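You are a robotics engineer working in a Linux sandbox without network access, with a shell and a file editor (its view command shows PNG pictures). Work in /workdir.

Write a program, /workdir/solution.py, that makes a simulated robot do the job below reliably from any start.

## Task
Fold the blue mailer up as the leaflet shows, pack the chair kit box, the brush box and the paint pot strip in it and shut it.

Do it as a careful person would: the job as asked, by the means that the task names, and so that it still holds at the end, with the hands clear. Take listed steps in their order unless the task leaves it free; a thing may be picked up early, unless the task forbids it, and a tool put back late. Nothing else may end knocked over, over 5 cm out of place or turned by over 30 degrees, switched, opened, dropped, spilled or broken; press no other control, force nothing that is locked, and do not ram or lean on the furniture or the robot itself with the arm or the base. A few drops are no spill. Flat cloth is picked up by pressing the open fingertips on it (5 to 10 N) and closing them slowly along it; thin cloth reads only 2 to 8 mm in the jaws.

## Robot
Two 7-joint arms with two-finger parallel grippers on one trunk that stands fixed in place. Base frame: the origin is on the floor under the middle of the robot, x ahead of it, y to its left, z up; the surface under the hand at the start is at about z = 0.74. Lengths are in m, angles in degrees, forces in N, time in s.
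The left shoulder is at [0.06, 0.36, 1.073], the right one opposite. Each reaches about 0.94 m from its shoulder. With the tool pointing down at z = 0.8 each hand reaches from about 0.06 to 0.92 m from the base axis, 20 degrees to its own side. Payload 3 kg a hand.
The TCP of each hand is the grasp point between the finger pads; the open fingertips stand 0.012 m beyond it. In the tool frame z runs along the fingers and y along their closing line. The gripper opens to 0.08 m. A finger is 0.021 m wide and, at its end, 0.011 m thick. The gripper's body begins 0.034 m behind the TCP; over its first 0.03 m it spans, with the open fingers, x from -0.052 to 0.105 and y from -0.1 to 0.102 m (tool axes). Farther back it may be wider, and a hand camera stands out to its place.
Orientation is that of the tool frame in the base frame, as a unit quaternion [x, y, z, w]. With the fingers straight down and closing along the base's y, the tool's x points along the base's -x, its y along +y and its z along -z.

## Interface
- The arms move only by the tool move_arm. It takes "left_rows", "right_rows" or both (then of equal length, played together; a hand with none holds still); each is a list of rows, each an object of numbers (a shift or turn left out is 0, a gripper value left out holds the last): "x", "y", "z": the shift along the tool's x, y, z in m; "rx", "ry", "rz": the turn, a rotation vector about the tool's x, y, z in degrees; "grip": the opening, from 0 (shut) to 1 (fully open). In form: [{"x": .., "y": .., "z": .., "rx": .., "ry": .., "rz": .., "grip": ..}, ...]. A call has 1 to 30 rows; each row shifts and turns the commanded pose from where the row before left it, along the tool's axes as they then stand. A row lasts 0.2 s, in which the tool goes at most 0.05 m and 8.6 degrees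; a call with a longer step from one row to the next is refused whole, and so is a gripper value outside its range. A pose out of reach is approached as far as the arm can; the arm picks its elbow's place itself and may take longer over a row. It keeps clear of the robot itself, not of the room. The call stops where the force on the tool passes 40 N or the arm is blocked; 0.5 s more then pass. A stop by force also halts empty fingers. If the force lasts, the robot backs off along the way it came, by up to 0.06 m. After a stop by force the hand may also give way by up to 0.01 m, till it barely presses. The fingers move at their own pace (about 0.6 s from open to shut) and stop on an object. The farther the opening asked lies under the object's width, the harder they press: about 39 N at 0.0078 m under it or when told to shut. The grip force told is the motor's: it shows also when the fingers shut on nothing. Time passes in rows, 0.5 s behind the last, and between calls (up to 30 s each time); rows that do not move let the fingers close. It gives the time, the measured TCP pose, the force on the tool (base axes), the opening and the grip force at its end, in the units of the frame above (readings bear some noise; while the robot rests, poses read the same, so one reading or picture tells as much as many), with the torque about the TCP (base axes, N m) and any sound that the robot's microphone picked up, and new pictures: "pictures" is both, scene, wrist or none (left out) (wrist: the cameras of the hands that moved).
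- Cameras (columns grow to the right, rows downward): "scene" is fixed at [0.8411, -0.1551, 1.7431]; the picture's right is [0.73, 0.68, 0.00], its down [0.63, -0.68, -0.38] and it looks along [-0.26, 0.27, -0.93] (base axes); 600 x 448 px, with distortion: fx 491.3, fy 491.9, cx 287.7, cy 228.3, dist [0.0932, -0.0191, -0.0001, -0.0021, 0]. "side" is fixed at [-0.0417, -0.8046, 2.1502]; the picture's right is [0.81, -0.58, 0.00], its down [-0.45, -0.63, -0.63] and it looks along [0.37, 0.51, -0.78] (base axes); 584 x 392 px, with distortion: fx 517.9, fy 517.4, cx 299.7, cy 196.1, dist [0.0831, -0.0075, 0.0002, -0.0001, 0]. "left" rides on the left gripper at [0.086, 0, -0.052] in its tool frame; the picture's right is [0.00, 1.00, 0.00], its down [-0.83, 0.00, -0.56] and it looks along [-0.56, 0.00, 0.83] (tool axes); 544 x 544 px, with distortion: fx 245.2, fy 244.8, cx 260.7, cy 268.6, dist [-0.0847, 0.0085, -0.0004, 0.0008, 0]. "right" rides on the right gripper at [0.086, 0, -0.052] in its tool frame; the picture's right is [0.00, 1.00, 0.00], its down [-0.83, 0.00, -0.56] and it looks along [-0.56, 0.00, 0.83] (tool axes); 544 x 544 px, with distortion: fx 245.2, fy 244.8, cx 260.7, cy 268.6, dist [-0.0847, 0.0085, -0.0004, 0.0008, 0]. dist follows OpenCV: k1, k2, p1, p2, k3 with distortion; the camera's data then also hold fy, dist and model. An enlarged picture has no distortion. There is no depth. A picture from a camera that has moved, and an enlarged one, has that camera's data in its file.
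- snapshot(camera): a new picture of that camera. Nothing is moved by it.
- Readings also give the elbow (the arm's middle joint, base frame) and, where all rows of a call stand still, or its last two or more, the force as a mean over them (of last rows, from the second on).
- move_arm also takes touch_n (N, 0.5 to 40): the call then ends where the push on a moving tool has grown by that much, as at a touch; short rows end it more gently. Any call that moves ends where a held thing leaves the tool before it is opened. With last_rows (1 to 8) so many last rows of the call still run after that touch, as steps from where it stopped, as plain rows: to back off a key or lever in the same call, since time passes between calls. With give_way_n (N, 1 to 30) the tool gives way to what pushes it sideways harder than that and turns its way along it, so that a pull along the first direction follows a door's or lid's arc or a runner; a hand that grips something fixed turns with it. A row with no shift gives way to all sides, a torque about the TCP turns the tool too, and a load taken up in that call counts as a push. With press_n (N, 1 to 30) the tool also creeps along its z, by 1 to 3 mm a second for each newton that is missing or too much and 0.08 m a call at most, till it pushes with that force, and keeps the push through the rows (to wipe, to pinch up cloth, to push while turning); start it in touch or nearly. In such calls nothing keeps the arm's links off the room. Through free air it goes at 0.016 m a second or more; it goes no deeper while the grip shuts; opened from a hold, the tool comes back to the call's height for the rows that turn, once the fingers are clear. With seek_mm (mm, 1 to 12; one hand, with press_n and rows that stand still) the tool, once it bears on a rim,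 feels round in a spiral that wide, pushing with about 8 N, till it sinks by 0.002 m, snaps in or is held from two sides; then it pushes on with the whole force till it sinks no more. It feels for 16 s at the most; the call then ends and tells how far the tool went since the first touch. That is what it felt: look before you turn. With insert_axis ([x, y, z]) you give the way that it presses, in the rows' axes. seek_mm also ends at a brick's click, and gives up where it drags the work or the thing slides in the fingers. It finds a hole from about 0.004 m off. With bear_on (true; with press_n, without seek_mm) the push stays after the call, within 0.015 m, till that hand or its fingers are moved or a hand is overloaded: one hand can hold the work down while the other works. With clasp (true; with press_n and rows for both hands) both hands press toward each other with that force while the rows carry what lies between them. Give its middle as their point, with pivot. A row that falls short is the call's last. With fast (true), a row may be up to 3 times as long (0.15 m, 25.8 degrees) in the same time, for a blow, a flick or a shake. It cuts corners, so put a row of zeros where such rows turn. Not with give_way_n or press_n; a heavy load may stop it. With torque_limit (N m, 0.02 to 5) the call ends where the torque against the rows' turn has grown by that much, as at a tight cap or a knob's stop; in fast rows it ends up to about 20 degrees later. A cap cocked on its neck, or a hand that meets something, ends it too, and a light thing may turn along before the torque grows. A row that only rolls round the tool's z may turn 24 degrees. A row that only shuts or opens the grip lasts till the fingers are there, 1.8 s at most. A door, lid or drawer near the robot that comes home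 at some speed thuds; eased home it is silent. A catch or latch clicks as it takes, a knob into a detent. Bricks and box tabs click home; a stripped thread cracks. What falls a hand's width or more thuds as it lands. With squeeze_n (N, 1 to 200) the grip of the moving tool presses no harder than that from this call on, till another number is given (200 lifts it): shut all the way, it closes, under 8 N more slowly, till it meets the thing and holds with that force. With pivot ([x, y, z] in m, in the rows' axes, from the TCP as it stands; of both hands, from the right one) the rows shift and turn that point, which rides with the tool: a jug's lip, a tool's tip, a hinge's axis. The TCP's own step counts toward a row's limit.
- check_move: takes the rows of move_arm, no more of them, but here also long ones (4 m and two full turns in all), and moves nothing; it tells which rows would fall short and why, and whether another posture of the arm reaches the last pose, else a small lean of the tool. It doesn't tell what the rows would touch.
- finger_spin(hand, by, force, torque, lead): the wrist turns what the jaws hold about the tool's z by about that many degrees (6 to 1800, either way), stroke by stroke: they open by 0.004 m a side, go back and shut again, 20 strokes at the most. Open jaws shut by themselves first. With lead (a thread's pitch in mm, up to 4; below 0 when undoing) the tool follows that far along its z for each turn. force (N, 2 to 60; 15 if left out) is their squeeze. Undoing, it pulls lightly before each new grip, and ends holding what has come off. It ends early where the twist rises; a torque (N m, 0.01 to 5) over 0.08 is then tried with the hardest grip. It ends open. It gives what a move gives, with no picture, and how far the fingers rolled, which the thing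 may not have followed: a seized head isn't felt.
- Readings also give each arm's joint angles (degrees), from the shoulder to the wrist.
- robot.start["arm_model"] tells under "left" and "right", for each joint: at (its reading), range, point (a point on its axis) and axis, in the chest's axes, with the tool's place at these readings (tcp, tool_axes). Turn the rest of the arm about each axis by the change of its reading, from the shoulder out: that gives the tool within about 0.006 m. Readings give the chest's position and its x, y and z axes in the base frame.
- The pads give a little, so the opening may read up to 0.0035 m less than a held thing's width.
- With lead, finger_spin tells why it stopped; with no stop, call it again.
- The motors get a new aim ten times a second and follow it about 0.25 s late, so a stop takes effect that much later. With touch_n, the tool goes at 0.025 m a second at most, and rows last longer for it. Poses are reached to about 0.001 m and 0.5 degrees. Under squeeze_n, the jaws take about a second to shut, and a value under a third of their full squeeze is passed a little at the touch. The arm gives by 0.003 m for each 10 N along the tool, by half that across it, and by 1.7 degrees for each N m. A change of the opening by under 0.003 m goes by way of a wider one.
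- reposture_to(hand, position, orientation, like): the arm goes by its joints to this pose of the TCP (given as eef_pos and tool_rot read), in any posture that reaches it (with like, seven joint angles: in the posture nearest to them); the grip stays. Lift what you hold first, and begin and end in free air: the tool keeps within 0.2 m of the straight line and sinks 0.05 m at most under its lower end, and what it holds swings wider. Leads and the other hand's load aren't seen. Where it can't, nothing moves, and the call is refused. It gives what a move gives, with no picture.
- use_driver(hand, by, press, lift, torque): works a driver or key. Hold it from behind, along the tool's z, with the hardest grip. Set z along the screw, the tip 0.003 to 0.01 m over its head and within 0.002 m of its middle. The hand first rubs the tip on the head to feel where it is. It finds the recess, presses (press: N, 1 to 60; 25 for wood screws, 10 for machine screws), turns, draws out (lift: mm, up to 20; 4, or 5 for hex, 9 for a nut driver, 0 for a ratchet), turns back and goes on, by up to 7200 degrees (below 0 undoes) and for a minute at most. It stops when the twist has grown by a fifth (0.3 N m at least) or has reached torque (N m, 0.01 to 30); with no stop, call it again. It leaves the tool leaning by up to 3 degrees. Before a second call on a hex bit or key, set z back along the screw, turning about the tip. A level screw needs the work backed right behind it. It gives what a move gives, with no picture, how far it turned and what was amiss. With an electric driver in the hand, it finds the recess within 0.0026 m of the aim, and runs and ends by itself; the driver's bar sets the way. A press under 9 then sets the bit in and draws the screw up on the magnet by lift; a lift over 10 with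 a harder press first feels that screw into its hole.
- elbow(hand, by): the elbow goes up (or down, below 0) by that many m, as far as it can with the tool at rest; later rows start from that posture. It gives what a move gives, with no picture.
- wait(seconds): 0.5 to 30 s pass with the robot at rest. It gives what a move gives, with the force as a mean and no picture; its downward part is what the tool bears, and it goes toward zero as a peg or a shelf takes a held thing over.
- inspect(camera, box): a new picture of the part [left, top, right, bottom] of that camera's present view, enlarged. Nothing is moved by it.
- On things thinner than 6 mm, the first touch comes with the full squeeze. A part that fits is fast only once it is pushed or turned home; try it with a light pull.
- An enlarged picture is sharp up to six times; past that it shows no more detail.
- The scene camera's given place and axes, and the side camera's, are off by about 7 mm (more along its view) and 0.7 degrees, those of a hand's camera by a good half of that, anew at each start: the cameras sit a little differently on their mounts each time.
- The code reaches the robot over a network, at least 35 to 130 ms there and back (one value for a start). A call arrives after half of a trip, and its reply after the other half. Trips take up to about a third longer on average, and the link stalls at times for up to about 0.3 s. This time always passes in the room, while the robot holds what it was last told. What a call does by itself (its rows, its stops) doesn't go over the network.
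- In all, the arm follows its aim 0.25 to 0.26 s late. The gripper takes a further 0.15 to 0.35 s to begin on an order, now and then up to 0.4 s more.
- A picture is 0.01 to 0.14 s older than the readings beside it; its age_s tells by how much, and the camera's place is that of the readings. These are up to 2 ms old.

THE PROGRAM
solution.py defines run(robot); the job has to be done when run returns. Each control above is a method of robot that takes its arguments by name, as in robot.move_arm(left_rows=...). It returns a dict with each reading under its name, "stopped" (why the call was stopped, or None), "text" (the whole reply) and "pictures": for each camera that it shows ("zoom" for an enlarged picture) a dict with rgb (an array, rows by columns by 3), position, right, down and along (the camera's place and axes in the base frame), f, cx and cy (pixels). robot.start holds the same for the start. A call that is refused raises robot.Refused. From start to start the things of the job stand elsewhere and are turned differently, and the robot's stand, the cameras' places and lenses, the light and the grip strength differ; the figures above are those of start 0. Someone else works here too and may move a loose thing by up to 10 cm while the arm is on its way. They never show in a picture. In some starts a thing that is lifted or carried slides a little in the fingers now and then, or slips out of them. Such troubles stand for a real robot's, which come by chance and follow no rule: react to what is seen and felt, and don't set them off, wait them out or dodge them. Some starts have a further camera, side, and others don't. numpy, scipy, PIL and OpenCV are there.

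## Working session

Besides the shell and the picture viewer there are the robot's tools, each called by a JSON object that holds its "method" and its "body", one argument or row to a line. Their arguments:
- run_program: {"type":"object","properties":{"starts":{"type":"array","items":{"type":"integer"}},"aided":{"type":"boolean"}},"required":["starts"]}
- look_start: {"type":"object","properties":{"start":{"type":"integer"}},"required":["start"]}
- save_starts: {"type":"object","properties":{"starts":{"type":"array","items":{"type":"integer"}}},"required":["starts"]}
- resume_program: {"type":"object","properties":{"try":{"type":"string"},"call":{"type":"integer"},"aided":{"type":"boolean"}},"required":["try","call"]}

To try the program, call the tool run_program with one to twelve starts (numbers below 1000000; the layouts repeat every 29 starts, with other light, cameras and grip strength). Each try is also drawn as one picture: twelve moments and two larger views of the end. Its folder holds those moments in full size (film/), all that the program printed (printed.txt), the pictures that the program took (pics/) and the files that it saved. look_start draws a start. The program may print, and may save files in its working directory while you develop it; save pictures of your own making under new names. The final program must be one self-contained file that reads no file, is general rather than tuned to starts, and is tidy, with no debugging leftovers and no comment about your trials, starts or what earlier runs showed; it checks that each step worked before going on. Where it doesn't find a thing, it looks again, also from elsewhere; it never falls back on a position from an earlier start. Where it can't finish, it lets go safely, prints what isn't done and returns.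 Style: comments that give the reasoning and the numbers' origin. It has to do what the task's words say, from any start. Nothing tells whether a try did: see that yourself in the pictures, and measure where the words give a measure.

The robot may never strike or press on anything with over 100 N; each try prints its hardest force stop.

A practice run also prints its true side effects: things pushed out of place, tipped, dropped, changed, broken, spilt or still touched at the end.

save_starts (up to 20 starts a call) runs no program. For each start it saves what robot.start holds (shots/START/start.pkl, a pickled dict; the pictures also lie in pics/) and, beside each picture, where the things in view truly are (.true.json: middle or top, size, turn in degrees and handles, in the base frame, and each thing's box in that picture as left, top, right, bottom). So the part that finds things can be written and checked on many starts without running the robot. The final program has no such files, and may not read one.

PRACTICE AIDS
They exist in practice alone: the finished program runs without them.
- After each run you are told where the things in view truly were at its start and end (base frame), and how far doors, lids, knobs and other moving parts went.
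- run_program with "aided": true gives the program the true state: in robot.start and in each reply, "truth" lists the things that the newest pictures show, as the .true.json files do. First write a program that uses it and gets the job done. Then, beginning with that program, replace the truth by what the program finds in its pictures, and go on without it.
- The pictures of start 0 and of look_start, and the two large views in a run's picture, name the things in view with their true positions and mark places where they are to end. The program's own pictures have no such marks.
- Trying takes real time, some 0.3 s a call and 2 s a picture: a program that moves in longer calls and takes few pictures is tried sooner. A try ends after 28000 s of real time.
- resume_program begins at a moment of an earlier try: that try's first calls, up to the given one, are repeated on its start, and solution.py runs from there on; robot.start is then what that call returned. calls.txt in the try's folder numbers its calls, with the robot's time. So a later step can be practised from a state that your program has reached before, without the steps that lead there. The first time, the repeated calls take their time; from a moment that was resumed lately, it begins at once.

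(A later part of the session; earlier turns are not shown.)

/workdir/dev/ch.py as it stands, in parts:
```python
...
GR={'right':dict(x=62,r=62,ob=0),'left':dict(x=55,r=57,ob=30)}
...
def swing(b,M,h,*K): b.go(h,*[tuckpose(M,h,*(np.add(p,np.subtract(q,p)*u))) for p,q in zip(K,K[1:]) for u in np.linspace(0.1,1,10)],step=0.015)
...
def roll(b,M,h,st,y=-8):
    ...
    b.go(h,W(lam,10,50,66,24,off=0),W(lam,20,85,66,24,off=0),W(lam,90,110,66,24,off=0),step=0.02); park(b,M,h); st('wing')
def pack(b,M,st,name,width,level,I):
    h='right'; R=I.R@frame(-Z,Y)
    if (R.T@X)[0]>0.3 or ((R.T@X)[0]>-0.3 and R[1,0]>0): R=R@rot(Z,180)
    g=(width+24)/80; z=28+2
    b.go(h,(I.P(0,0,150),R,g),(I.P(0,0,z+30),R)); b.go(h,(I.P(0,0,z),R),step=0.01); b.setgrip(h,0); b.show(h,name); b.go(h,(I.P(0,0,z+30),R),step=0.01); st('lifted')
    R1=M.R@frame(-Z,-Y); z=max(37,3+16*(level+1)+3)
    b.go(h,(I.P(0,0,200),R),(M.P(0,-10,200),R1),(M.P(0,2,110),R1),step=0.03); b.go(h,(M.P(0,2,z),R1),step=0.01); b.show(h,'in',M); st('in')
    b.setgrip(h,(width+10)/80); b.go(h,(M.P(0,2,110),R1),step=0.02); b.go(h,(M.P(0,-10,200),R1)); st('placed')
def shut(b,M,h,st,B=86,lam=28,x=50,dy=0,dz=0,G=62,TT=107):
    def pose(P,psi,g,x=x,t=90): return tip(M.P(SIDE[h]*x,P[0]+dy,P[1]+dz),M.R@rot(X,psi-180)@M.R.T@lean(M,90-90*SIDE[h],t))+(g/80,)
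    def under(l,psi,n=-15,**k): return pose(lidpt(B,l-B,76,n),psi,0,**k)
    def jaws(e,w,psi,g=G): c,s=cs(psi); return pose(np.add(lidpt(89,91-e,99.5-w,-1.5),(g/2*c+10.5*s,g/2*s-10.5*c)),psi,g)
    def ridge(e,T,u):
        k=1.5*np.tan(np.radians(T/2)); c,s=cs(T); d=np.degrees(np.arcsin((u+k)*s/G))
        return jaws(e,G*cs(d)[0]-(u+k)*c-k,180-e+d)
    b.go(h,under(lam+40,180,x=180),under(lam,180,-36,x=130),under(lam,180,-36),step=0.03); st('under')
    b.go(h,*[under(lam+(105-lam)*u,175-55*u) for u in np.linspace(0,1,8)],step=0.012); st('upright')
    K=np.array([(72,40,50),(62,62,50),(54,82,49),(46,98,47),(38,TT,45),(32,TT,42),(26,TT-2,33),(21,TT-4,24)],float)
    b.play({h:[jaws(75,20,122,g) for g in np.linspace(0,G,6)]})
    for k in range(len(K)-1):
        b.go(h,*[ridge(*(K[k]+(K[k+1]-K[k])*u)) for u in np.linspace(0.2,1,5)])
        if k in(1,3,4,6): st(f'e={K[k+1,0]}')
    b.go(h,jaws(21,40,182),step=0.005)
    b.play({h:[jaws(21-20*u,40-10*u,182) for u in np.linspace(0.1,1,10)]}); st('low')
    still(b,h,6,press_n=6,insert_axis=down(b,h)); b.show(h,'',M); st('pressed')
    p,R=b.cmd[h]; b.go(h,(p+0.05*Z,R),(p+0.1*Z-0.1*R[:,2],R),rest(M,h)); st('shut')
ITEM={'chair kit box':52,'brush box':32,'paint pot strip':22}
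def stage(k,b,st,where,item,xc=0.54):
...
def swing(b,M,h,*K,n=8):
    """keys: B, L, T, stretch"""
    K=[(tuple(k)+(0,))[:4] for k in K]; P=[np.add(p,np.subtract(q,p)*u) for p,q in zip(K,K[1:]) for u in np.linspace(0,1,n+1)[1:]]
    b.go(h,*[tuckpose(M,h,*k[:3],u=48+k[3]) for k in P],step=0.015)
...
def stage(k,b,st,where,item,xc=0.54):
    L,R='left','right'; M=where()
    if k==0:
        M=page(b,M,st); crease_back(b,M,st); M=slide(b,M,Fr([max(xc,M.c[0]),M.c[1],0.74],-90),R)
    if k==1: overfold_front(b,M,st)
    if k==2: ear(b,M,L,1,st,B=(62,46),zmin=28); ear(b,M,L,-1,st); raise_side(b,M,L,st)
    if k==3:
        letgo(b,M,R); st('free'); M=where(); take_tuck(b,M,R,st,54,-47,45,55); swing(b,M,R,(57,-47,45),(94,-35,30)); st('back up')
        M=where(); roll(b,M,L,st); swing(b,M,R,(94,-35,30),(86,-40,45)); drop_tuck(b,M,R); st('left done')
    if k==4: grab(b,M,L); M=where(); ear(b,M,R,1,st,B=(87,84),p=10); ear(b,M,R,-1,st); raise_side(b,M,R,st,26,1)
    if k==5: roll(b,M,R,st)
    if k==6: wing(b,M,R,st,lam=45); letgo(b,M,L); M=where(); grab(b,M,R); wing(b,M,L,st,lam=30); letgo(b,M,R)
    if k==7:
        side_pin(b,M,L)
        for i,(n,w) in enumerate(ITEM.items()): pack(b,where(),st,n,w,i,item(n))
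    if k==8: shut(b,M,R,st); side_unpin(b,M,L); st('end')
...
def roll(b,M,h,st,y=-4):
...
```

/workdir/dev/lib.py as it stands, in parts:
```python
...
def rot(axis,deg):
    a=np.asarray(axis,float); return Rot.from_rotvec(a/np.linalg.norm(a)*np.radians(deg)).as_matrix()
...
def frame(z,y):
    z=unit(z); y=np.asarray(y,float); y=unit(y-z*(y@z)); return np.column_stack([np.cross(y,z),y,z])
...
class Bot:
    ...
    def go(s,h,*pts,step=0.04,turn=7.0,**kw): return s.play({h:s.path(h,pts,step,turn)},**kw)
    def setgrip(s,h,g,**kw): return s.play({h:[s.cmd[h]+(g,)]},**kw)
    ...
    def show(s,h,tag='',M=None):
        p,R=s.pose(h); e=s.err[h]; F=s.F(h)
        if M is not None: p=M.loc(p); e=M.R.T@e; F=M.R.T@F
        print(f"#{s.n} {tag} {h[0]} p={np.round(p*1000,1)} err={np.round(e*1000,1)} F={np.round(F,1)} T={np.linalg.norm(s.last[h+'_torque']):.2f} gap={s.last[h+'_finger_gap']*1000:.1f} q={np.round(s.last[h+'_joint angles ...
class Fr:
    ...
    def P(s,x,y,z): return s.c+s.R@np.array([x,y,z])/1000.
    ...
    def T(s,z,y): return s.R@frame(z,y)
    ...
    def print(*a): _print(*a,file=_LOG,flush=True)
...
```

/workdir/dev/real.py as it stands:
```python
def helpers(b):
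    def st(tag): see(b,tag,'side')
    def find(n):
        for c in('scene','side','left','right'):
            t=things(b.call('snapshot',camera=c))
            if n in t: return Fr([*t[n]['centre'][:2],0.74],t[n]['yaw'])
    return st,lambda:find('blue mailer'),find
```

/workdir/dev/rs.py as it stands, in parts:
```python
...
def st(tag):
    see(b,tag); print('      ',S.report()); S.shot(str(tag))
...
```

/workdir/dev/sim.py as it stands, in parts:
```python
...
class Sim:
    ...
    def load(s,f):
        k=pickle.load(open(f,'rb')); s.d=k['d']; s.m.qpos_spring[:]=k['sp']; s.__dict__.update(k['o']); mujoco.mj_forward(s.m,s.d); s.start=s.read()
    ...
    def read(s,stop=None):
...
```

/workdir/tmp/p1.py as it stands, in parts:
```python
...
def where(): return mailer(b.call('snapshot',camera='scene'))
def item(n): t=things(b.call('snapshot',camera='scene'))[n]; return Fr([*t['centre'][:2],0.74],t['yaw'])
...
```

```bash
cd /workdir; cat dev/real.py; echo ------; cat dev/e28.py; echo ------; cat dev/mk.sh; echo -----; cat dev/lg; echo ----; cat tmp/p1.py; echo
```

```text
def helpers(b):
    def st(tag): see(b,tag,'side')
    def find(n):
        for c in('scene','side','left','right'):
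            t=things(b.call('snapshot',camera=c))
            if n in t: return Fr([*t[n]['centre'][:2],0.74],t[n]['yaw'])
    return st,lambda:find('blue mailer'),find
------
def run(robot):
    b=Bot(robot); st,where,item=helpers(b); M=Fr([0.552,0.126,0.74],-90); L,R='left','right'
    swing(b,M,R,(57,-47,45),(60,-47,80),(97,-35,80)); b.show(R,'',M); st('back up')
    M=where(); roll(b,M,L,st); swing(b,M,R,(97,-35,80),(86,-42,45)); drop_tuck(b,M,R); st('left done')
------
#!/bin/bash
cat /workdir/dev/lib.py "$@" > /workdir/solution.py
-----
#!/bin/bash
d=$(ls -d /workdir/runs/* | tail -${1:-1} | head -1); echo $d; sed -E 's/ [A-Z]+=-?[01]( |$)/ /g; s/ [A-Z]+=-?[01]( |$)/ /g' $d/log.txt | cut -c1-${2:-200}
----
def locked(c=(0.55,0.07),**k):
    global b
    begin(c=c,items=True,**k)
    A={k:(89.5,172) for k in('LFE','LBE','RFE','RBE')}
    A.update({s+k:(89.7,95) for s in'LR' for k in('OW','WT','IW')})
    S.preset(c,-90,FW=(85,146),BW=(85,140),L=(-45,-105),T=(56,105),**A); b=Bot(S); b.cmd=dict(S.cmd)
    S.views=((-120,25),)
def where(): return mailer(b.call('snapshot',camera='scene'))
def item(n): t=things(b.call('snapshot',camera='scene'))[n]; return Fr([*t['centre'][:2],0.74],t['yaw'])
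def stages(ks,tag='u',c=(0.458,0.15),view=(-130,25),**kw):
    begin(f'{tag}{ks[0]-1}' if ks[0] else None,c=c,items=True,**kw); S.views=(view,)
    try: GR.update(pickle.load(open(f'/workdir/tmp/{tag}{ks[0]-1}.gr','rb')))
    except FileNotFoundError: pass
    for k in ks:
        stage(k,b,st,where,item); S.save(f'/workdir/tmp/{tag}{k}.pkl'); pickle.dump(GR,open(f'/workdir/tmp/{tag}{k}.gr','wb'))
```

```bash
cd /workdir; cp dev/ch.py dev/ch_old2.py; python3 - <<'E'
import ast
src=open('dev/ch.py').read(); t=ast.parse(src); lines=src.split('\n')
last={}
for n in t.body:
    if isinstance(n,(ast.FunctionDef,ast.ClassDef)): last[n.name]=n
out=[]; done=set()
for n in t.body:
    if isinstance(n,(ast.FunctionDef,ast.ClassDef)):
        if last[n.name] is not n: continue
    if (n.lineno,n.end_lineno) in done: continue
    done.add((n.lineno,n.end_lineno))
    out.append('\n'.join(lines[n.lineno-1:n.end_lineno]))
s='\n'.join(out)+'\n'
s=s.replace("""swing(b,M,R,(57,-47,45),(94,-35,30)); st('back up')
        M=where(); roll(b,M,L,st); swing(b,M,R,(94,-35,30),(86,-40,45)); drop_tuck""","""swing(b,M,R,(57,-47,45),(60,-47,80),(97,-35,80)); st('back up')
        M=where(); roll(b,M,L,st); swing(b,M,R,(97,-35,80),(86,-42,45)); drop_tuck""")
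open('dev/ch.py','w').write(s)
E
grep -n "97,-35" dev/ch.py; wc dev/ch.py; ls runs/053_start25 runs/053_start25/film; cat dev/rs.py; tail -5 runs/053_start25/log.txt
```

```text
226:        letgo(b,M,R); st('free'); M=where(); take_tuck(b,M,R,st,54,-47,45,55); swing(b,M,R,(57,-47,45),(60,-47,80),(97,-35,80)); st('back up')
227:        M=where(); roll(b,M,L,st); swing(b,M,R,(97,-35,80),(86,-42,45)); drop_tuck(b,M,R); st('left done')
  254   952 16539 dev/ch.py
runs/053_start25:
calls.txt
film
film.png
log.txt
pics
printed.txt
solution.py

runs/053_start25/film:
00_146s.png
01_154s.png
02_165s.png
03_175s.png
04_185s.png
05_195s.png
06_209s.png
07_209s.png
08_222s.png
09_234s.png
10_248s.png
11_254s.png
import sys,time,builtins; sys.path.insert(0,'/workdir/dev')
from sim import *
import re
exec(open('/workdir/dev/lib.py').read()); exec(open('/workdir/dev/ch.py').read())
def print(*a): builtins.print(re.sub(r' [A-Z]+=-?[012]\b','',' '.join(map(str,a))))
def st(tag):
    see(b,tag); print('      ',S.report()); S.shot(str(tag))
def begin(load=None,**kw):
    global S,b
    S=Sim(**kw)
    if load: S.load(f'/workdir/tmp/{load}.pkl')
    b=Bot(S); b.cmd=dict(S.cmd)

def arm(h): return Arm(pickle.load(open('/workdir/shots/25/start.pkl','rb'))['arm_model'][h])
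def scan(h,poses,seeds=10,seed=0):
    """best worst-case joint margin along a pose sequence"""
    A=arm(h); rng=np.random.default_rng(seed); best=(-999,None,None)
    for k in range(seeds):
        q=np.radians([20,20,10,120,rng.uniform(-130,130),60,rng.uniform(-180,100)]); q,e=A.ik(*poses[0],q=q,n=40)
        if e>0.002 or abs(q[2])>2: continue
        worst=999; Q=[]; low=9
        for p in poses:
            q,e=A.ik(*p,q=q,n=14); Q.append(np.round(np.degrees(q)).astype(int)); k=A.balls(q); low=min(low,(k[:,2]-k[:,3]).min()-0.74)
            worst=min(worst,-e*1000 if e>0.002 else np.degrees(np.minimum(q-A.rng[:,0],A.rng[:,1]-q)).min())
        if worst>best[0]: best=(round(worst),Q,round(low*1000))
    return best
try: exec(sys.stdin.read())
except RuntimeError as e: st('FAIL'); S.sheet(3)
   [28] 15: BW=90 FW=83 LBE=90 LFE=90 LIW=98 LLW=1 LOW=90 LWT=82 L=-30 RLW=-1 TF=82 | [0.543, 0.121, 0.741] yaw -90.0 tilt 0
#29  l p=[-85.   -1.6  34.4] err=[-0.4  0.3  2.9] F=[-2.6 -7.5 30.2] T=0.08 gap=9.3 q=[35, 28, -15, 134, 20, 20, 4]
   [30] 28: BW=90 FW=83 LBE=90 LFE=90 LIW=93 LLW=1 LOW=90 LWT=88 L=-29 RLW=-1 TF=81 | [0.543, 0.121, 0.741] yaw -90.0 tilt 0
   [33] rolled: BW=91 FW=83 LBE=90 LFE=89 LIW=94 LLW=1 LOW=90 LWT=86 L=-30 RLW=-1 TF=82 | [0.543, 0.122, 0.741] yaw -90.0 tilt 0
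   [37] left done: BW=91 FW=83 LBE=90 LFE=89 LIW=94 LLW=1 LOW=90 LWT=86 L=-49 RLW=-1 TF=47 | [0.545, 0.119, 0.741] yaw -90.0 tilt 0
```

```bash
cd /workdir; cat shots/25/pics/*scene.true.json | python3 -c "
import json,sys
d=json.load(sys.stdin)
for t in (d if isinstance(d,list) else d.get('things',d)):
    if 'now' not in t: print(t)
"; cat > dev/e29.py <<'E'
def run(robot):
    b=Bot(robot); st,where,item=helpers(b)
    stage(4,b,st,where,item); stage(5,b,st,where,item)
E
dev/mk.sh dev/ch.py dev/real.py dev/e29.py
```

```text
{'name': 'blue mailer', 'centre': [0.596, 0.073, 0.741], 'size': [0.176, 0.103, 0.003], 'yaw': -99.0, 'tilt': 0, 'foot_top_z': [0.74, 0.743], 'box': [207, 166, 280, 223]}
{'name': 'chair kit box', 'centre': [0.525, -0.408, 0.76], 'size': [0.112, 0.052, 0.016], 'yaw': -6.0, 'tilt': 0, 'foot_top_z': [0.752, 0.768], 'box': [287, 349, 383, 413]}
{'name': 'blue mailer inside', 'top': [0.6, 0.073, 0.743], 'size': [0.132, 0.076], 'yaw': -99.0}
{'name': 'brush box', 'centre': [0.534, -0.324, 0.76], 'size': [0.125, 0.032, 0.016], 'yaw': -6.0, 'tilt': 0, 'foot_top_z': [0.752, 0.768], 'box': [264, 309, 354, 356]}
{'name': 'paint pot strip', 'centre': [0.542, -0.249, 0.76], 'size': [0.108, 0.022, 0.016], 'yaw': -6.0, 'tilt': 0, 'foot_top_z': [0.752, 0.768], 'box': [254, 282, 325, 315]}
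```

{"method": "resume_program", "body": {
  "try": "053_start25",
  "call": 170,
  "aided": true
}}

```text
start 25: the program ran to its end; ended at 344 s after 67 calls; force stops 0; side effects: mailer front is still touched; picture: runs/054_start25/film.png
truly, at the start (base frame, m): blue mailer middle [0.596, 0.073, 0.741], turned -99.0 degrees; chair kit box middle [0.525, -0.408, 0.76], turned -6.0 degrees; blue mailer inside top [0.6, 0.073, 0.743], turned -99.0 degrees; brush box middle [0.534, -0.324, 0.76], turned -6.0 degrees; paint pot strip middle [0.542, -0.249, 0.76], turned -6.0 degrees; blue mailer left back ear middle [0.694, 0.167, 0.741], turned to 0.0 degrees (shut 90.0, open 0.0); blue mailer left outer wall middle [0.614, 0.194, 0.741], turned to -0.0 degrees (shut 90.0, open 0.0); blue mailer back wall middle [0.68, 0.061, 0.741], turned to -0.0 degrees (shut 90.0, open 0.0); blue mailer left wall top middle [0.619, 0.231, 0.741], turned to -0.0 degrees (shut 90.0, open 0.0); blue mailer left front ear middle [0.529, 0.192, 0.741], turned to -0.0 degrees (shut 90.0, open 0.0); blue mailer left inner wall middle [0.625, 0.266, 0.741], turned to -0.0 degrees (shut 90.0, open 0.0); blue mailer left lid wing middle [0.777, 0.149, 0.741], turned to 0.0 degrees (shut 90.0, open 0.0); blue mailer front wall middle [0.512, 0.086, 0.741], turned to 0.0 degrees (shut 90.0, open 0.0); blue mailer lid middle [0.762, 0.048, 0.741], turned to -0.0 degrees (shut 90.0, open 0.0); blue mailer right back ear middle [0.662, -0.045, 0.741], turned to 0.0 degrees (shut 90.0, open 0.0); blue mailer right outer wall middle [0.578, -0.047, 0.741], turned to -0.0 degrees (shut 90.0, open 0.0)
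truly, at the end (base frame, m): blue mailer middle [0.546, 0.119, 0.742], turned -90.0 degrees; chair kit box middle [0.525, -0.408, 0.76], turned -6.0 degrees; blue mailer inside top [0.55, 0.119, 0.743], turned -90.0 degrees; brush box middle [0.534, -0.324, 0.76], turned -6.0 degrees; paint pot strip middle [0.542, -0.249, 0.76], turned -6.0 degrees; blue mailer right wall top middle [0.546, 0.034, 0.809], turned to 88.6 degrees (shut 90.0, open 0.0); blue mailer left front ear middle [0.517, 0.204, 0.774], turned to 89.4 degrees (shut 90.0, open 0.0); blue mailer left wall top middle [0.546, 0.204, 0.809], turned to 86.1 degrees (shut 90.0, open 0.0); blue mailer left inner wall middle [0.546, 0.201, 0.776], turned to 93.3 degrees (shut 90.0, open 0.0); blue mailer front wall middle [0.494, 0.119, 0.775], turned to 89.8 degrees (shut 90.0, open 0.0); blue mailer left outer wall middle [0.546, 0.208, 0.775], turned to 89.6 degrees (shut 90.0, open 0.0); blue mailer right inner wall middle [0.546, 0.038, 0.776], turned to 90.8 degrees (shut 90.0, open 0.0); blue mailer right outer wall middle [0.546, 0.031, 0.775], turned to 89.6 degrees (shut 90.0, open 0.0); blue mailer right front ear middle [0.517, 0.034, 0.774], turned to 89.4 degrees (shut 90.0, open 0.0); blue mailer right back ear middle [0.579, 0.034, 0.776], turned to 89.4 degrees (shut 90.0, open 0.0); blue mailer left back ear middle [0.578, 0.204, 0.776], turned to 89.4 degrees (shut 90.0, open 0.0)
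truly, parts that move: blue mailer left back ear turns from 90 (shut) to 0 (open) degrees: 0 at the start, 0 to 89.5 on the way, 89.4 at the end; blue mailer left outer wall turns from 90 (shut) to 0 (open) degrees: -0 at the start, -0 to 90 on the way, 89.6 at the end; blue mailer back wall turns from 90 (shut) to 0 (open) degrees: -0 at the start, -0 to 91.1 on the way, 82.8 at the end; blue mailer left wall top turns from 90 (shut) to 0 (open) degrees: -0 at the start, -0 to 89.6 on the way, 86.1 at the end; blue mailer left front ear turns from 90 (shut) to 0 (open) degrees: -0 at the start, -0 to 89.6 on the way, 89.4 at the end; blue mailer left inner wall turns from 90 (shut) to 0 (open) degrees: -0 at the start, -0 to 110.5 on the way, 93.3 at the end; blue mailer left lid wing turns from 90 (shut) to 0 (open) degrees: 0 at the start, 0 to 0.8 on the way, 0.7 at the end; blue mailer front wall turns from 90 (shut) to 0 (open) degrees: 0 at the start, 0 to 91.1 on the way, 89.8 at the end
```

```bash
cd /workdir; dev/lg 1 190
```

```text
/workdir/runs/054_start25
#6 grab l p=[-57.  -51.6  58.5] err=[ 0.5 -0.2 -0.3] F=[-0.1 -2.1  9. ] T=0.10 gap=2.9 q=[12, 20, 8, 140, 72, 27, -138]
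#10 ear r p=[87.  33.9 38.9] err=[ 2.6 -2.5 -0.9] F=[ 0.3 -1.3  0.4] T=0.05 gap=44.4 q=[9, 45, 24, 115, -24, 7, 46]
   [11] ear held: BW=83 FW=90 LFE=89 LIW=93 LOW=90 LWT=86 RBE=159 RFE=-8 RLW=-2 | [0.544, 0.119, 0.741] yaw -90.0 tilt 0
   [14] ear: FW=90 LBE=89 LFE=90 LIW=93 LOW=90 LWT=86 RBE=82 RFE=-8 RLW=-2 | [0.544, 0.119, 0.742] yaw -90.0 tilt 0
#17 ear r p=[ 85.1 -33.1  40.3] err=[0.8 0.7 0.4] F=[1.  1.3 0. ] T=0.08 gap=44.5 q=[3, 42, 33, 123, -18, 12, 44]
   [18] ear held: FW=90 LBE=89 LFE=90 LIW=93 LOW=90 LWT=86 RBE=82 RFE=172 | [0.544, 0.119, 0.742] yaw -90.0 tilt 0
   [21] ear: FW=90 LBE=89 LFE=90 LIW=93 LOW=90 LWT=86 RBE=82 RFE=89 | [0.544, 0.119, 0.742] yaw -90.0 tilt 0
   [25] under: BW=83 FW=91 LBE=90 LFE=90 LIW=93 LOW=90 LWT=86 RFE=88 RIW=-5 ROW=5 RWT=-5 | [0.553, 0.124, 0.764] yaw -90.0 tilt 24
   [27] ramp: BW=83 FW=91 LBE=90 LFE=90 LIW=93 LOW=90 LWT=86 RFE=88 RIW=-26 ROW=52 RWT=-14 | [0.55, 0.121, 0.763] yaw -91.0 tilt 25
#29 grab l p=[-58.7 -50.7  57.8] err=[-0.7  0.8 -0.2] F=[-1.1 -0.2  9.3] T=0.24 gap=2.9 q=[10, 20, 10, 140, 70, 27, -136]
   [30] lowered: FW=91 LBE=90 LFE=90 LIW=93 LOW=90 LWT=86 RBE=82 RFE=88 RIW=-4 ROW=55 RWT=3 | [0.545, 0.119, 0.742] yaw -90.0 tilt 0
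   [32] upright: FW=91 LBE=90 LFE=90 LIW=93 LOW=90 LWT=86 RBE=90 RFE=90 RIW=11 ROW=90 RWT=10 | [0.545, 0.119, 0.742] yaw -90.0 tilt 0
   [34] over: FW=91 LBE=90 LFE=90 LIW=93 LOW=90 LWT=86 RBE=90 RFE=90 RIW=15 ROW=90 RWT=88 | [0.545, 0.12, 0.741] yaw -89.0 tilt 0
   [36] raised: BW=83 FW=91 LBE=90 LFE=90 LIW=93 LOW=90 LWT=86 RFE=89 RIW=2 RWT=43 | [0.545, 0.12, 0.742] yaw -90.0 tilt 0
   [40] down 5: FW=90 LBE=90 LFE=90 LIW=93 LOW=90 LWT=86 RBE=89 RFE=89 RIW=5 ROW=89 RWT=59 | [0.545, 0.12, 0.741] yaw -90.0 tilt 0
   [42] down 10: FW=90 LBE=89 LFE=90 LIW=93 LOW=90 LWT=86 RBE=90 RFE=90 RIW=62 ROW=90 RWT=89 | [0.545, 0.119, 0.741] yaw -90.0 tilt 0
#44  r p=[74.8 -3.7 35.2] err=[-0.7 -0.2  0.3] F=[ 1.2 -2.5 14.3] T=0.09 gap=33.3 q=[27, 41, 13, 107, -16, 33, 50]
   [45] 15: FW=90 LBE=89 LFE=90 LIW=93 LOW=90 LWT=86 RBE=91 RFE=90 RIW=65 ROW=90 RWT=89 | [0.545, 0.119, 0.741] yaw -90.0 tilt 0
#46  r p=[77.5 -5.4 36.7] err=[ 0.8 -1.4 -2.5] F=[0.6 1.1 0. ] T=0.07 gap=27.3 q=[27, 40, 13, 108, -15, 34, 50]
   [47] 27: FW=90 LBE=89 LFE=89 LIW=93 LOW=90 LWT=86 RBE=89 RFE=89 RIW=69 ROW=89 RWT=90 | [0.545, 0.119, 0.742] yaw -90.0 tilt 0
   stopped in row 3 (right hand): the held thing left the tool; the commanded pose is now the measured one
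#49  r p=[79.2 -4.3 38.5] err=[-0.5 -0.3 -0.7] F=[ 1.5  0.2 -0.6] T=0.11 gap=21.6 q=[27, 40, 13, 108, -15, 34, 50]
   [50] 21: FW=90 LBE=89 LFE=90 LIW=93 LOW=90 LWT=86 RBE=90 RFE=90 RIW=82 ROW=90 RWT=82 | [0.546, 0.119, 0.742] yaw -90.0 tilt 0
#51  r p=[82.4 -4.9 39.4] err=[-0.3 -0.9  0.2] F=[1.4 1.1 0. ] T=0.11 gap=16.7 q=[27, 40, 13, 109, -15, 32, 49]
   [52] 15: FW=90 LBE=89 LFE=89 LIW=93 LOW=90 LWT=86 RBE=90 RFE=90 RIW=94 ROW=90 RWT=76 | [0.546, 0.119, 0.742] yaw -90.0 tilt 0
#53  r p=[85.3 -4.2 40. ] err=[ 0.1 -0.2  0.8] F=[ 1.8 -2.8  2.1] T=0.15 gap=10.1 q=[26, 40, 13, 109, -15, 33, 49]
   [54] 10: FW=90 LBE=89 LFE=89 LIW=93 LOW=90 LWT=86 RBE=90 RFE=90 RIW=110 ROW=90 RWT=69 | [0.546, 0.119, 0.741] yaw -90.0 tilt 0
#55  r p=[85.7 -3.9 40. ] err=[0.3 0.1 0.8] F=[ 3.  -3.   2.6] T=0.14 gap=9.0 q=[26, 40, 13, 109, -15, 33, 49]
   [56] shut: FW=90 LBE=89 LFE=89 LIW=93 LOW=90 LWT=86 RBE=90 RFE=90 RIW=111 ROW=90 RWT=69 | [0.546, 0.119, 0.741] yaw -90.0 tilt 0
#57  r p=[85.7 -3.8 39.9] err=[0.3 0.2 0.7] F=[ 3.5 -1.8  3.1] T=0.09 gap=9.2 q=[26, 40, 13, 109, -15, 33, 49]
   [58] eased: FW=90 LBE=89 LFE=89 LIW=93 LOW=90 LWT=86 RBE=90 RFE=90 RIW=111 ROW=90 RWT=69 | [0.546, 0.119, 0.741] yaw -90.0 tilt 0
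#59  r p=[85.5 -3.4 39.1] err=[ 0.1  0.6 -0.1] F=[ 3.3 -3.5  5.8] T=0.06 gap=9.5 q=[27, 40, 13, 109, -15, 33, 49]
   [60] 6: FW=90 LBE=89 LFE=89 LIW=93 LOW=90 LWT=86 RBE=90 RFE=90 RIW=105 ROW=90 RWT=76 | [0.546, 0.119, 0.741] yaw -90.0 tilt 0
   heard: click
#61  r p=[85.2 -2.7 35.1] err=[ 0.2  0.2 -2.3] F=[ 5.6 -3.6 14.2] T=0.21 gap=9.6 q=[27, 40, 12, 109, -15, 33, 49]
   [62] 15: FW=90 LBE=89 LFE=89 LIW=93 LOW=90 LWT=86 RBE=90 RFE=90 RIW=98 ROW=90 RWT=83 | [0.546, 0.119, 0.741] yaw -90.0 tilt 0
#63  r p=[85.2 -2.2 34.5] err=[ 0.8 -0.   3.7] F=[ 9.2 -8.1 27.8] T=0.15 gap=9.8 q=[27, 40, 12, 109, -16, 32, 50]
   [64] 28: FW=90 LBE=89 LFE=89 LIW=93 LOW=90 LWT=86 RBE=90 RFE=90 RIW=91 ROW=90 RWT=89 | [0.546, 0.119, 0.741] yaw -90.0 tilt 0
   [67] rolled: FW=90 LBE=89 LFE=89 LIW=93 LOW=90 LWT=86 RBE=89 RFE=89 RIW=91 ROW=90 RWT=89 | [0.546, 0.119, 0.742] yaw -90.0 tilt 0
```

View /workdir/runs/054_start25/film.png

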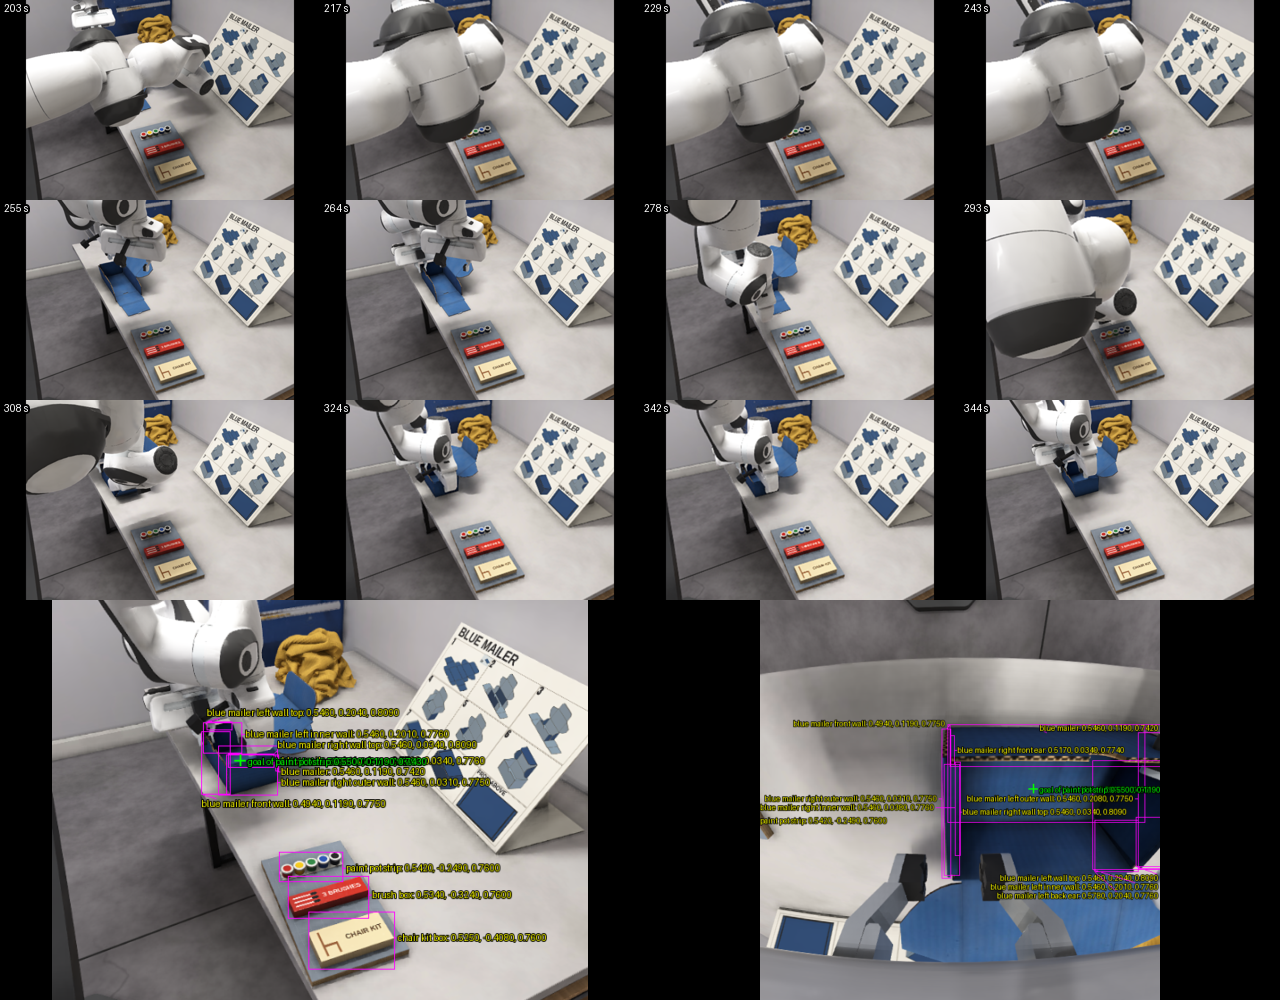

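```bash
cd /workdir; tail -2 runs/054_start25/calls.txt | cut -c1-200; cat > dev/e30.py <<'E'
def run(robot):
    b=Bot(robot); st,where,item=helpers(b); GR['left'].update(x=58,r=57,ob=30)
    for k in (6,7,8):
        print('STAGE',k,b.n); stage(k,b,st,where,item)
E
dev/mk.sh dev/ch.py dev/real.py dev/e30.py
```

```text
236 343.6 s move_arm
237 343.7 s snapshot
```

{"method": "resume_program", "body": {
  "try": "054_start25",
  "call": 237,
  "aided": true
}}

```text
start 25: the program crashed; ended at 418 s after 45 calls; force stops 1, the hardest at 40 N; side effects: mailer left roll is still touched; chair kit is still touched; picture: runs/055_start25/film.png
truly, at the start (base frame, m): blue mailer middle [0.596, 0.073, 0.741], turned -99.0 degrees; chair kit box middle [0.525, -0.408, 0.76], turned -6.0 degrees; blue mailer inside top [0.6, 0.073, 0.743], turned -99.0 degrees; brush box middle [0.534, -0.324, 0.76], turned -6.0 degrees; paint pot strip middle [0.542, -0.249, 0.76], turned -6.0 degrees; blue mailer left back ear middle [0.694, 0.167, 0.741], turned to 0.0 degrees (shut 90.0, open 0.0); blue mailer left outer wall middle [0.614, 0.194, 0.741], turned to -0.0 degrees (shut 90.0, open 0.0); blue mailer back wall middle [0.68, 0.061, 0.741], turned to -0.0 degrees (shut 90.0, open 0.0); blue mailer left wall top middle [0.619, 0.231, 0.741], turned to -0.0 degrees (shut 90.0, open 0.0); blue mailer left front ear middle [0.529, 0.192, 0.741], turned to -0.0 degrees (shut 90.0, open 0.0); blue mailer left inner wall middle [0.625, 0.266, 0.741], turned to -0.0 degrees (shut 90.0, open 0.0); blue mailer left lid wing middle [0.777, 0.149, 0.741], turned to 0.0 degrees (shut 90.0, open 0.0); blue mailer front wall middle [0.512, 0.086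, 0.741], turned to 0.0 degrees (shut 90.0, open 0.0); blue mailer lid middle [0.762, 0.048, 0.741], turned to -0.0 degrees (shut 90.0, open 0.0); blue mailer right back ear middle [0.662, -0.045, 0.741], turned to 0.0 degrees (shut 90.0, open 0.0); blue mailer right outer wall middle [0.578, -0.047, 0.741], turned to -0.0 degrees (shut 90.0, open 0.0)
truly, at the end (base frame, m): blue mailer middle [0.545, 0.118, 0.741], turned -90.0 degrees; chair kit box middle [0.533, -0.388, 0.76], turned -6.0 degrees; blue mailer inside top [0.549, 0.118, 0.743], turned -90.0 degrees; brush box middle [0.534, -0.324, 0.76], turned -6.0 degrees; paint pot strip middle [0.542, -0.249, 0.76], turned -6.0 degrees; blue mailer left wall top middle [0.546, 0.202, 0.809], turned to 88.8 degrees (shut 90.0, open 0.0); blue mailer left front ear middle [0.517, 0.203, 0.774], turned to 89.5 degrees (shut 90.0, open 0.0); blue mailer left outer wall middle [0.546, 0.206, 0.775], turned to 89.9 degrees (shut 90.0, open 0.0); blue mailer left inner wall middle [0.546, 0.199, 0.776], turned to 90.5 degrees (shut 90.0, open 0.0); packing board middle [0.534, -0.324, 0.746], turned -6.0 degrees; blue mailer front wall middle [0.494, 0.118, 0.775], turned to 89.8 degrees (shut 90.0, open 0.0); blue mailer left lid wing middle [0.645, 0.193, 0.846], turned to 93.1 degrees (shut 90.0, open 0.0); blue mailer back wall middle [0.601, 0.117, 0.775], turned to 83.3 degrees (shut 90.0, open 0.0); blue mailer lid middle [0.653, 0.117, 0.822], turned to -66.6 degrees (shut 90.0, open 0.0); blue mailer right wall top middle [0.545, 0.032, 0.809], turned to 88.5 degrees (shut 90.0, open 0.0); blue mailer right inner wall middle [0.545, 0.036, 0.776], turned to 90.9 degrees (shut 90.0, open 0.0)
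truly, parts that move: blue mailer left back ear turns from 90 (shut) to 0 (open) degrees: 0 at the start, 0 to 90.7 on the way, 89.5 at the end; blue mailer left outer wall turns from 90 (shut) to 0 (open) degrees: -0 at the start, -0 to 90.4 on the way, 89.9 at the end; blue mailer back wall turns from 90 (shut) to 0 (open) degrees: -0 at the start, -0 to 91 on the way, 83.3 at the end; blue mailer left wall top turns from 90 (shut) to 0 (open) degrees: -0 at the start, -0 to 88.9 on the way, 88.8 at the end; blue mailer left front ear turns from 90 (shut) to 0 (open) degrees: -0 at the start, -0 to 90 on the way, 89.5 at the end; blue mailer left inner wall turns from 90 (shut) to 0 (open) degrees: -0 at the start, -0 to 93.6 on the way, 90.5 at the end; blue mailer left lid wing turns from 90 (shut) to 0 (open) degrees: 0 at the start, 0 to 172 on the way, 93.1 at the end; blue mailer front wall turns from 90 (shut) to 0 (open) degrees: 0 at the start, 0 to 91.2 on the way, 89.8 at the end
Traceback (most recent call last):
  File "solution.py", line 396, in run
    print('STAGE',k,b.n); stage(k,b,st,where,item)
                          ~~~~~^^^^^^^^^^^^^^^^^^^
  File "solution.py", line 364, in stage
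    for i,(n,w) in enumerate(ITEM.items()): pack(b,where(),st,n,w,i,item(n))
                                            ~~~~^^^^^^^^^^^^^^^^^^^^^^^^^^^^
  File "solution.py", line 229, in pack
    b.go(h,(I.P(0,0,150),R,g),(I.P(0,0,z+30),R)); b.go(h,(I.P(0,0,z),R),step=0.01); b.setgrip(h,0); b.show(h,name); b.go(h,(I.P(0,0,z+30),R),step=0.01); st('lifted')
                                                                                    ~~~~~~~~~^^^^^
  File "solution.py", line 61, in setgrip
    def setgrip(s,h,g,**kw): return s.play({h:[s.cmd[h]+(g,)]},**kw)
                                    ~~~~~~^^^^^^^^^^^^^^^^^^^^^^^^^^
  File "solution.py", line 50, in play
    if 'passed its limit' in s.last['stopped']: raise RuntimeError('force stop')
                                                ^^^^^^^^^^^^^^^^^^^^^^^^^^^^^^^^
RuntimeError: force stop
```

```bash
cd /workdir; dev/lg 1 220 | sed -E 's/ (L|R)(BE|FE|IW|OW|WT)=[0-9]+//g'
```

```text
/workdir/runs/055_start25
STAGE 6 0
   [3] round wing: BW=83 FW=90 L=-54 | [0.546, 0.119, 0.741] yaw -90.0 tilt 0
   [5] 66: BW=85 FW=90 L=-35 RLW=59 TF=46 | [0.546, 0.12, 0.742] yaw -90.0 tilt 1
#7  r p=[ 15.2 113.4  68.1] err=[ 1.4  0.3 -0.2] F=[3.7 0.8 1.9] T=0.15 gap=24.8 q=[11, 58, 31, 83, -10, 33, 43]
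   [8] flat: BW=83 FW=90 L=-118 RLW=172 TF=46 | [0.547, 0.12, 0.741] yaw -90.0 tilt 0
   [12] wing: BW=83 FW=90 | [0.546, 0.119, 0.742] yaw -90.0 tilt 0
#21 grab r p=[ 58.4 -51.5  59.3] err=[ 0.1  0.4 -0.1] F=[ 1.1 -1.2  9.6] T=0.20 gap=2.5 q=[-5, 46, 42, 125, -23, 4, -44]
   [23] round wing: BW=83 FW=90 L=-60 | [0.546, 0.118, 0.741] yaw -90.0 tilt 0
   [25] 66: FW=90 LLW=59 L=-51 TF=46 | [0.546, 0.118, 0.742] yaw -91.0 tilt 0
#27  l p=[-13.6 113.4  69. ] err=[0.2 0.3 0.7] F=[-3.2 -0.3  3.3] T=0.09 gap=24.1 q=[16, 37, 3, 109, 38, 34, -6]
   [28] flat: BW=83 FW=90 LLW=172 L=-118 RLW=94 TF=46 | [0.547, 0.118, 0.741] yaw -91.0 tilt 0
   [32] wing: BW=83 FW=90 | [0.546, 0.118, 0.742] yaw -91.0 tilt 0
STAGE 7 35
#40 side pin l p=[-93.5 -21.5  81.4] err=[0.2 1.4 0. ] F=[-1.3  1.1 20.9] T=0.24 gap=0.2 q=[-6, 36, 0, 127, 82, 84, 16]
   stopped in row 1 (right hand): the force on the tool passed its limit at 40 N (the readings are from after the stop); the commanded pose is now the me
```

View /workdir/runs/055_start25/film.png

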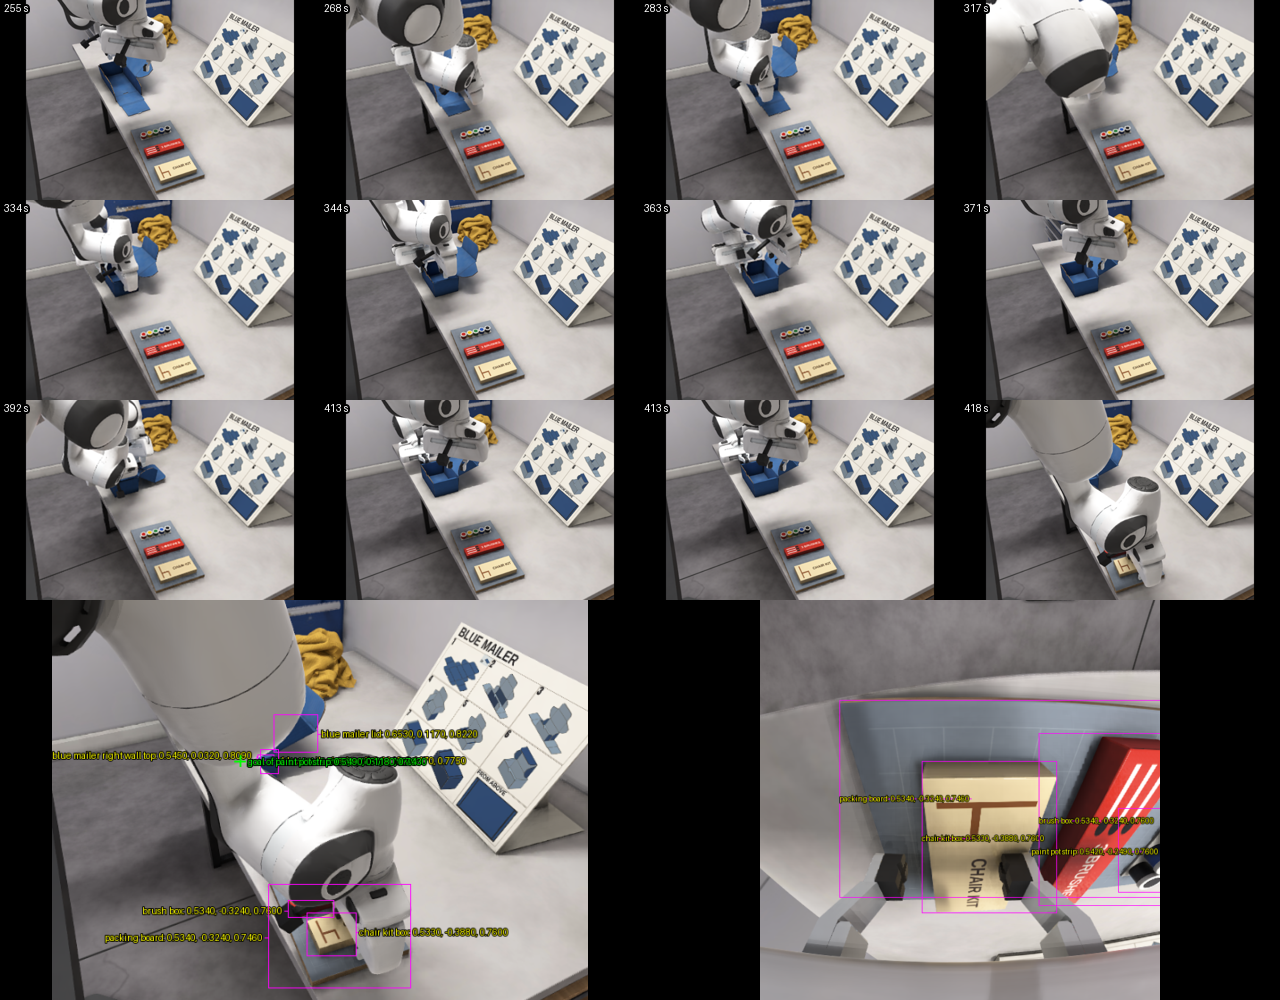

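```bash
cd /workdir; python3 - <<'E'
s=open('dev/ch.py').read()
a=s.index('def pack('); b=s.index('def shut(')
s=s[:a]+'''def pack(b,M,st,name,width,level,item):
    h='right'; I=item(name); R=I.R@frame(-Z,Y)
    if (R.T@X)[0]>0.3 or ((R.T@X)[0]>-0.3 and R[1,0]>0): R=R@rot(Z,180)
    g=(width+24)/80; z=28+2
    b.go(h,(I.P(0,0,150),R,g),(I.P(0,0,z+30),R)); I=item(name); b.go(h,(I.P(0,0,z+30),R))
    b.go(h,(I.P(0,0,z),R),step=0.01,touch_n=8); b.setgrip(h,0); b.show(h,name); b.go(h,(I.P(0,0,z+30),R),step=0.01); st('lifted')
    R1=M.R@frame(-Z,-Y); z=max(37,3+16*(level+1)+3)
    b.go(h,(I.P(0,0,200),R),(M.P(0,-10,200),R1),(M.P(0,2,110),R1),step=0.03); b.go(h,(M.P(0,2,z),R1),step=0.01,touch_n=8); b.show(h,'in',M); st('in')
    b.setgrip(h,(width+10)/80); b.go(h,(M.P(0,2,110),R1),step=0.02); b.go(h,(M.P(0,-10,200),R1)); st('placed')
'''+s[b:]
s=s.replace("pack(b,where(),st,n,w,i,item(n))","pack(b,where(),st,n,w,i,item)")
open('dev/ch.py','w').write(s)
E
cat > dev/e31.py <<'E'
def run(robot):
    b=Bot(robot); st,where,item=helpers(b); M=where()
    for i,(n,w) in enumerate(ITEM.items()): pack(b,where(),st,n,w,i,item)
    print('STAGE',8,b.n); stage(8,b,st,where,item)
E
dev/mk.sh dev/ch.py dev/real.py dev/e31.py
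```

```text
(no output)
```

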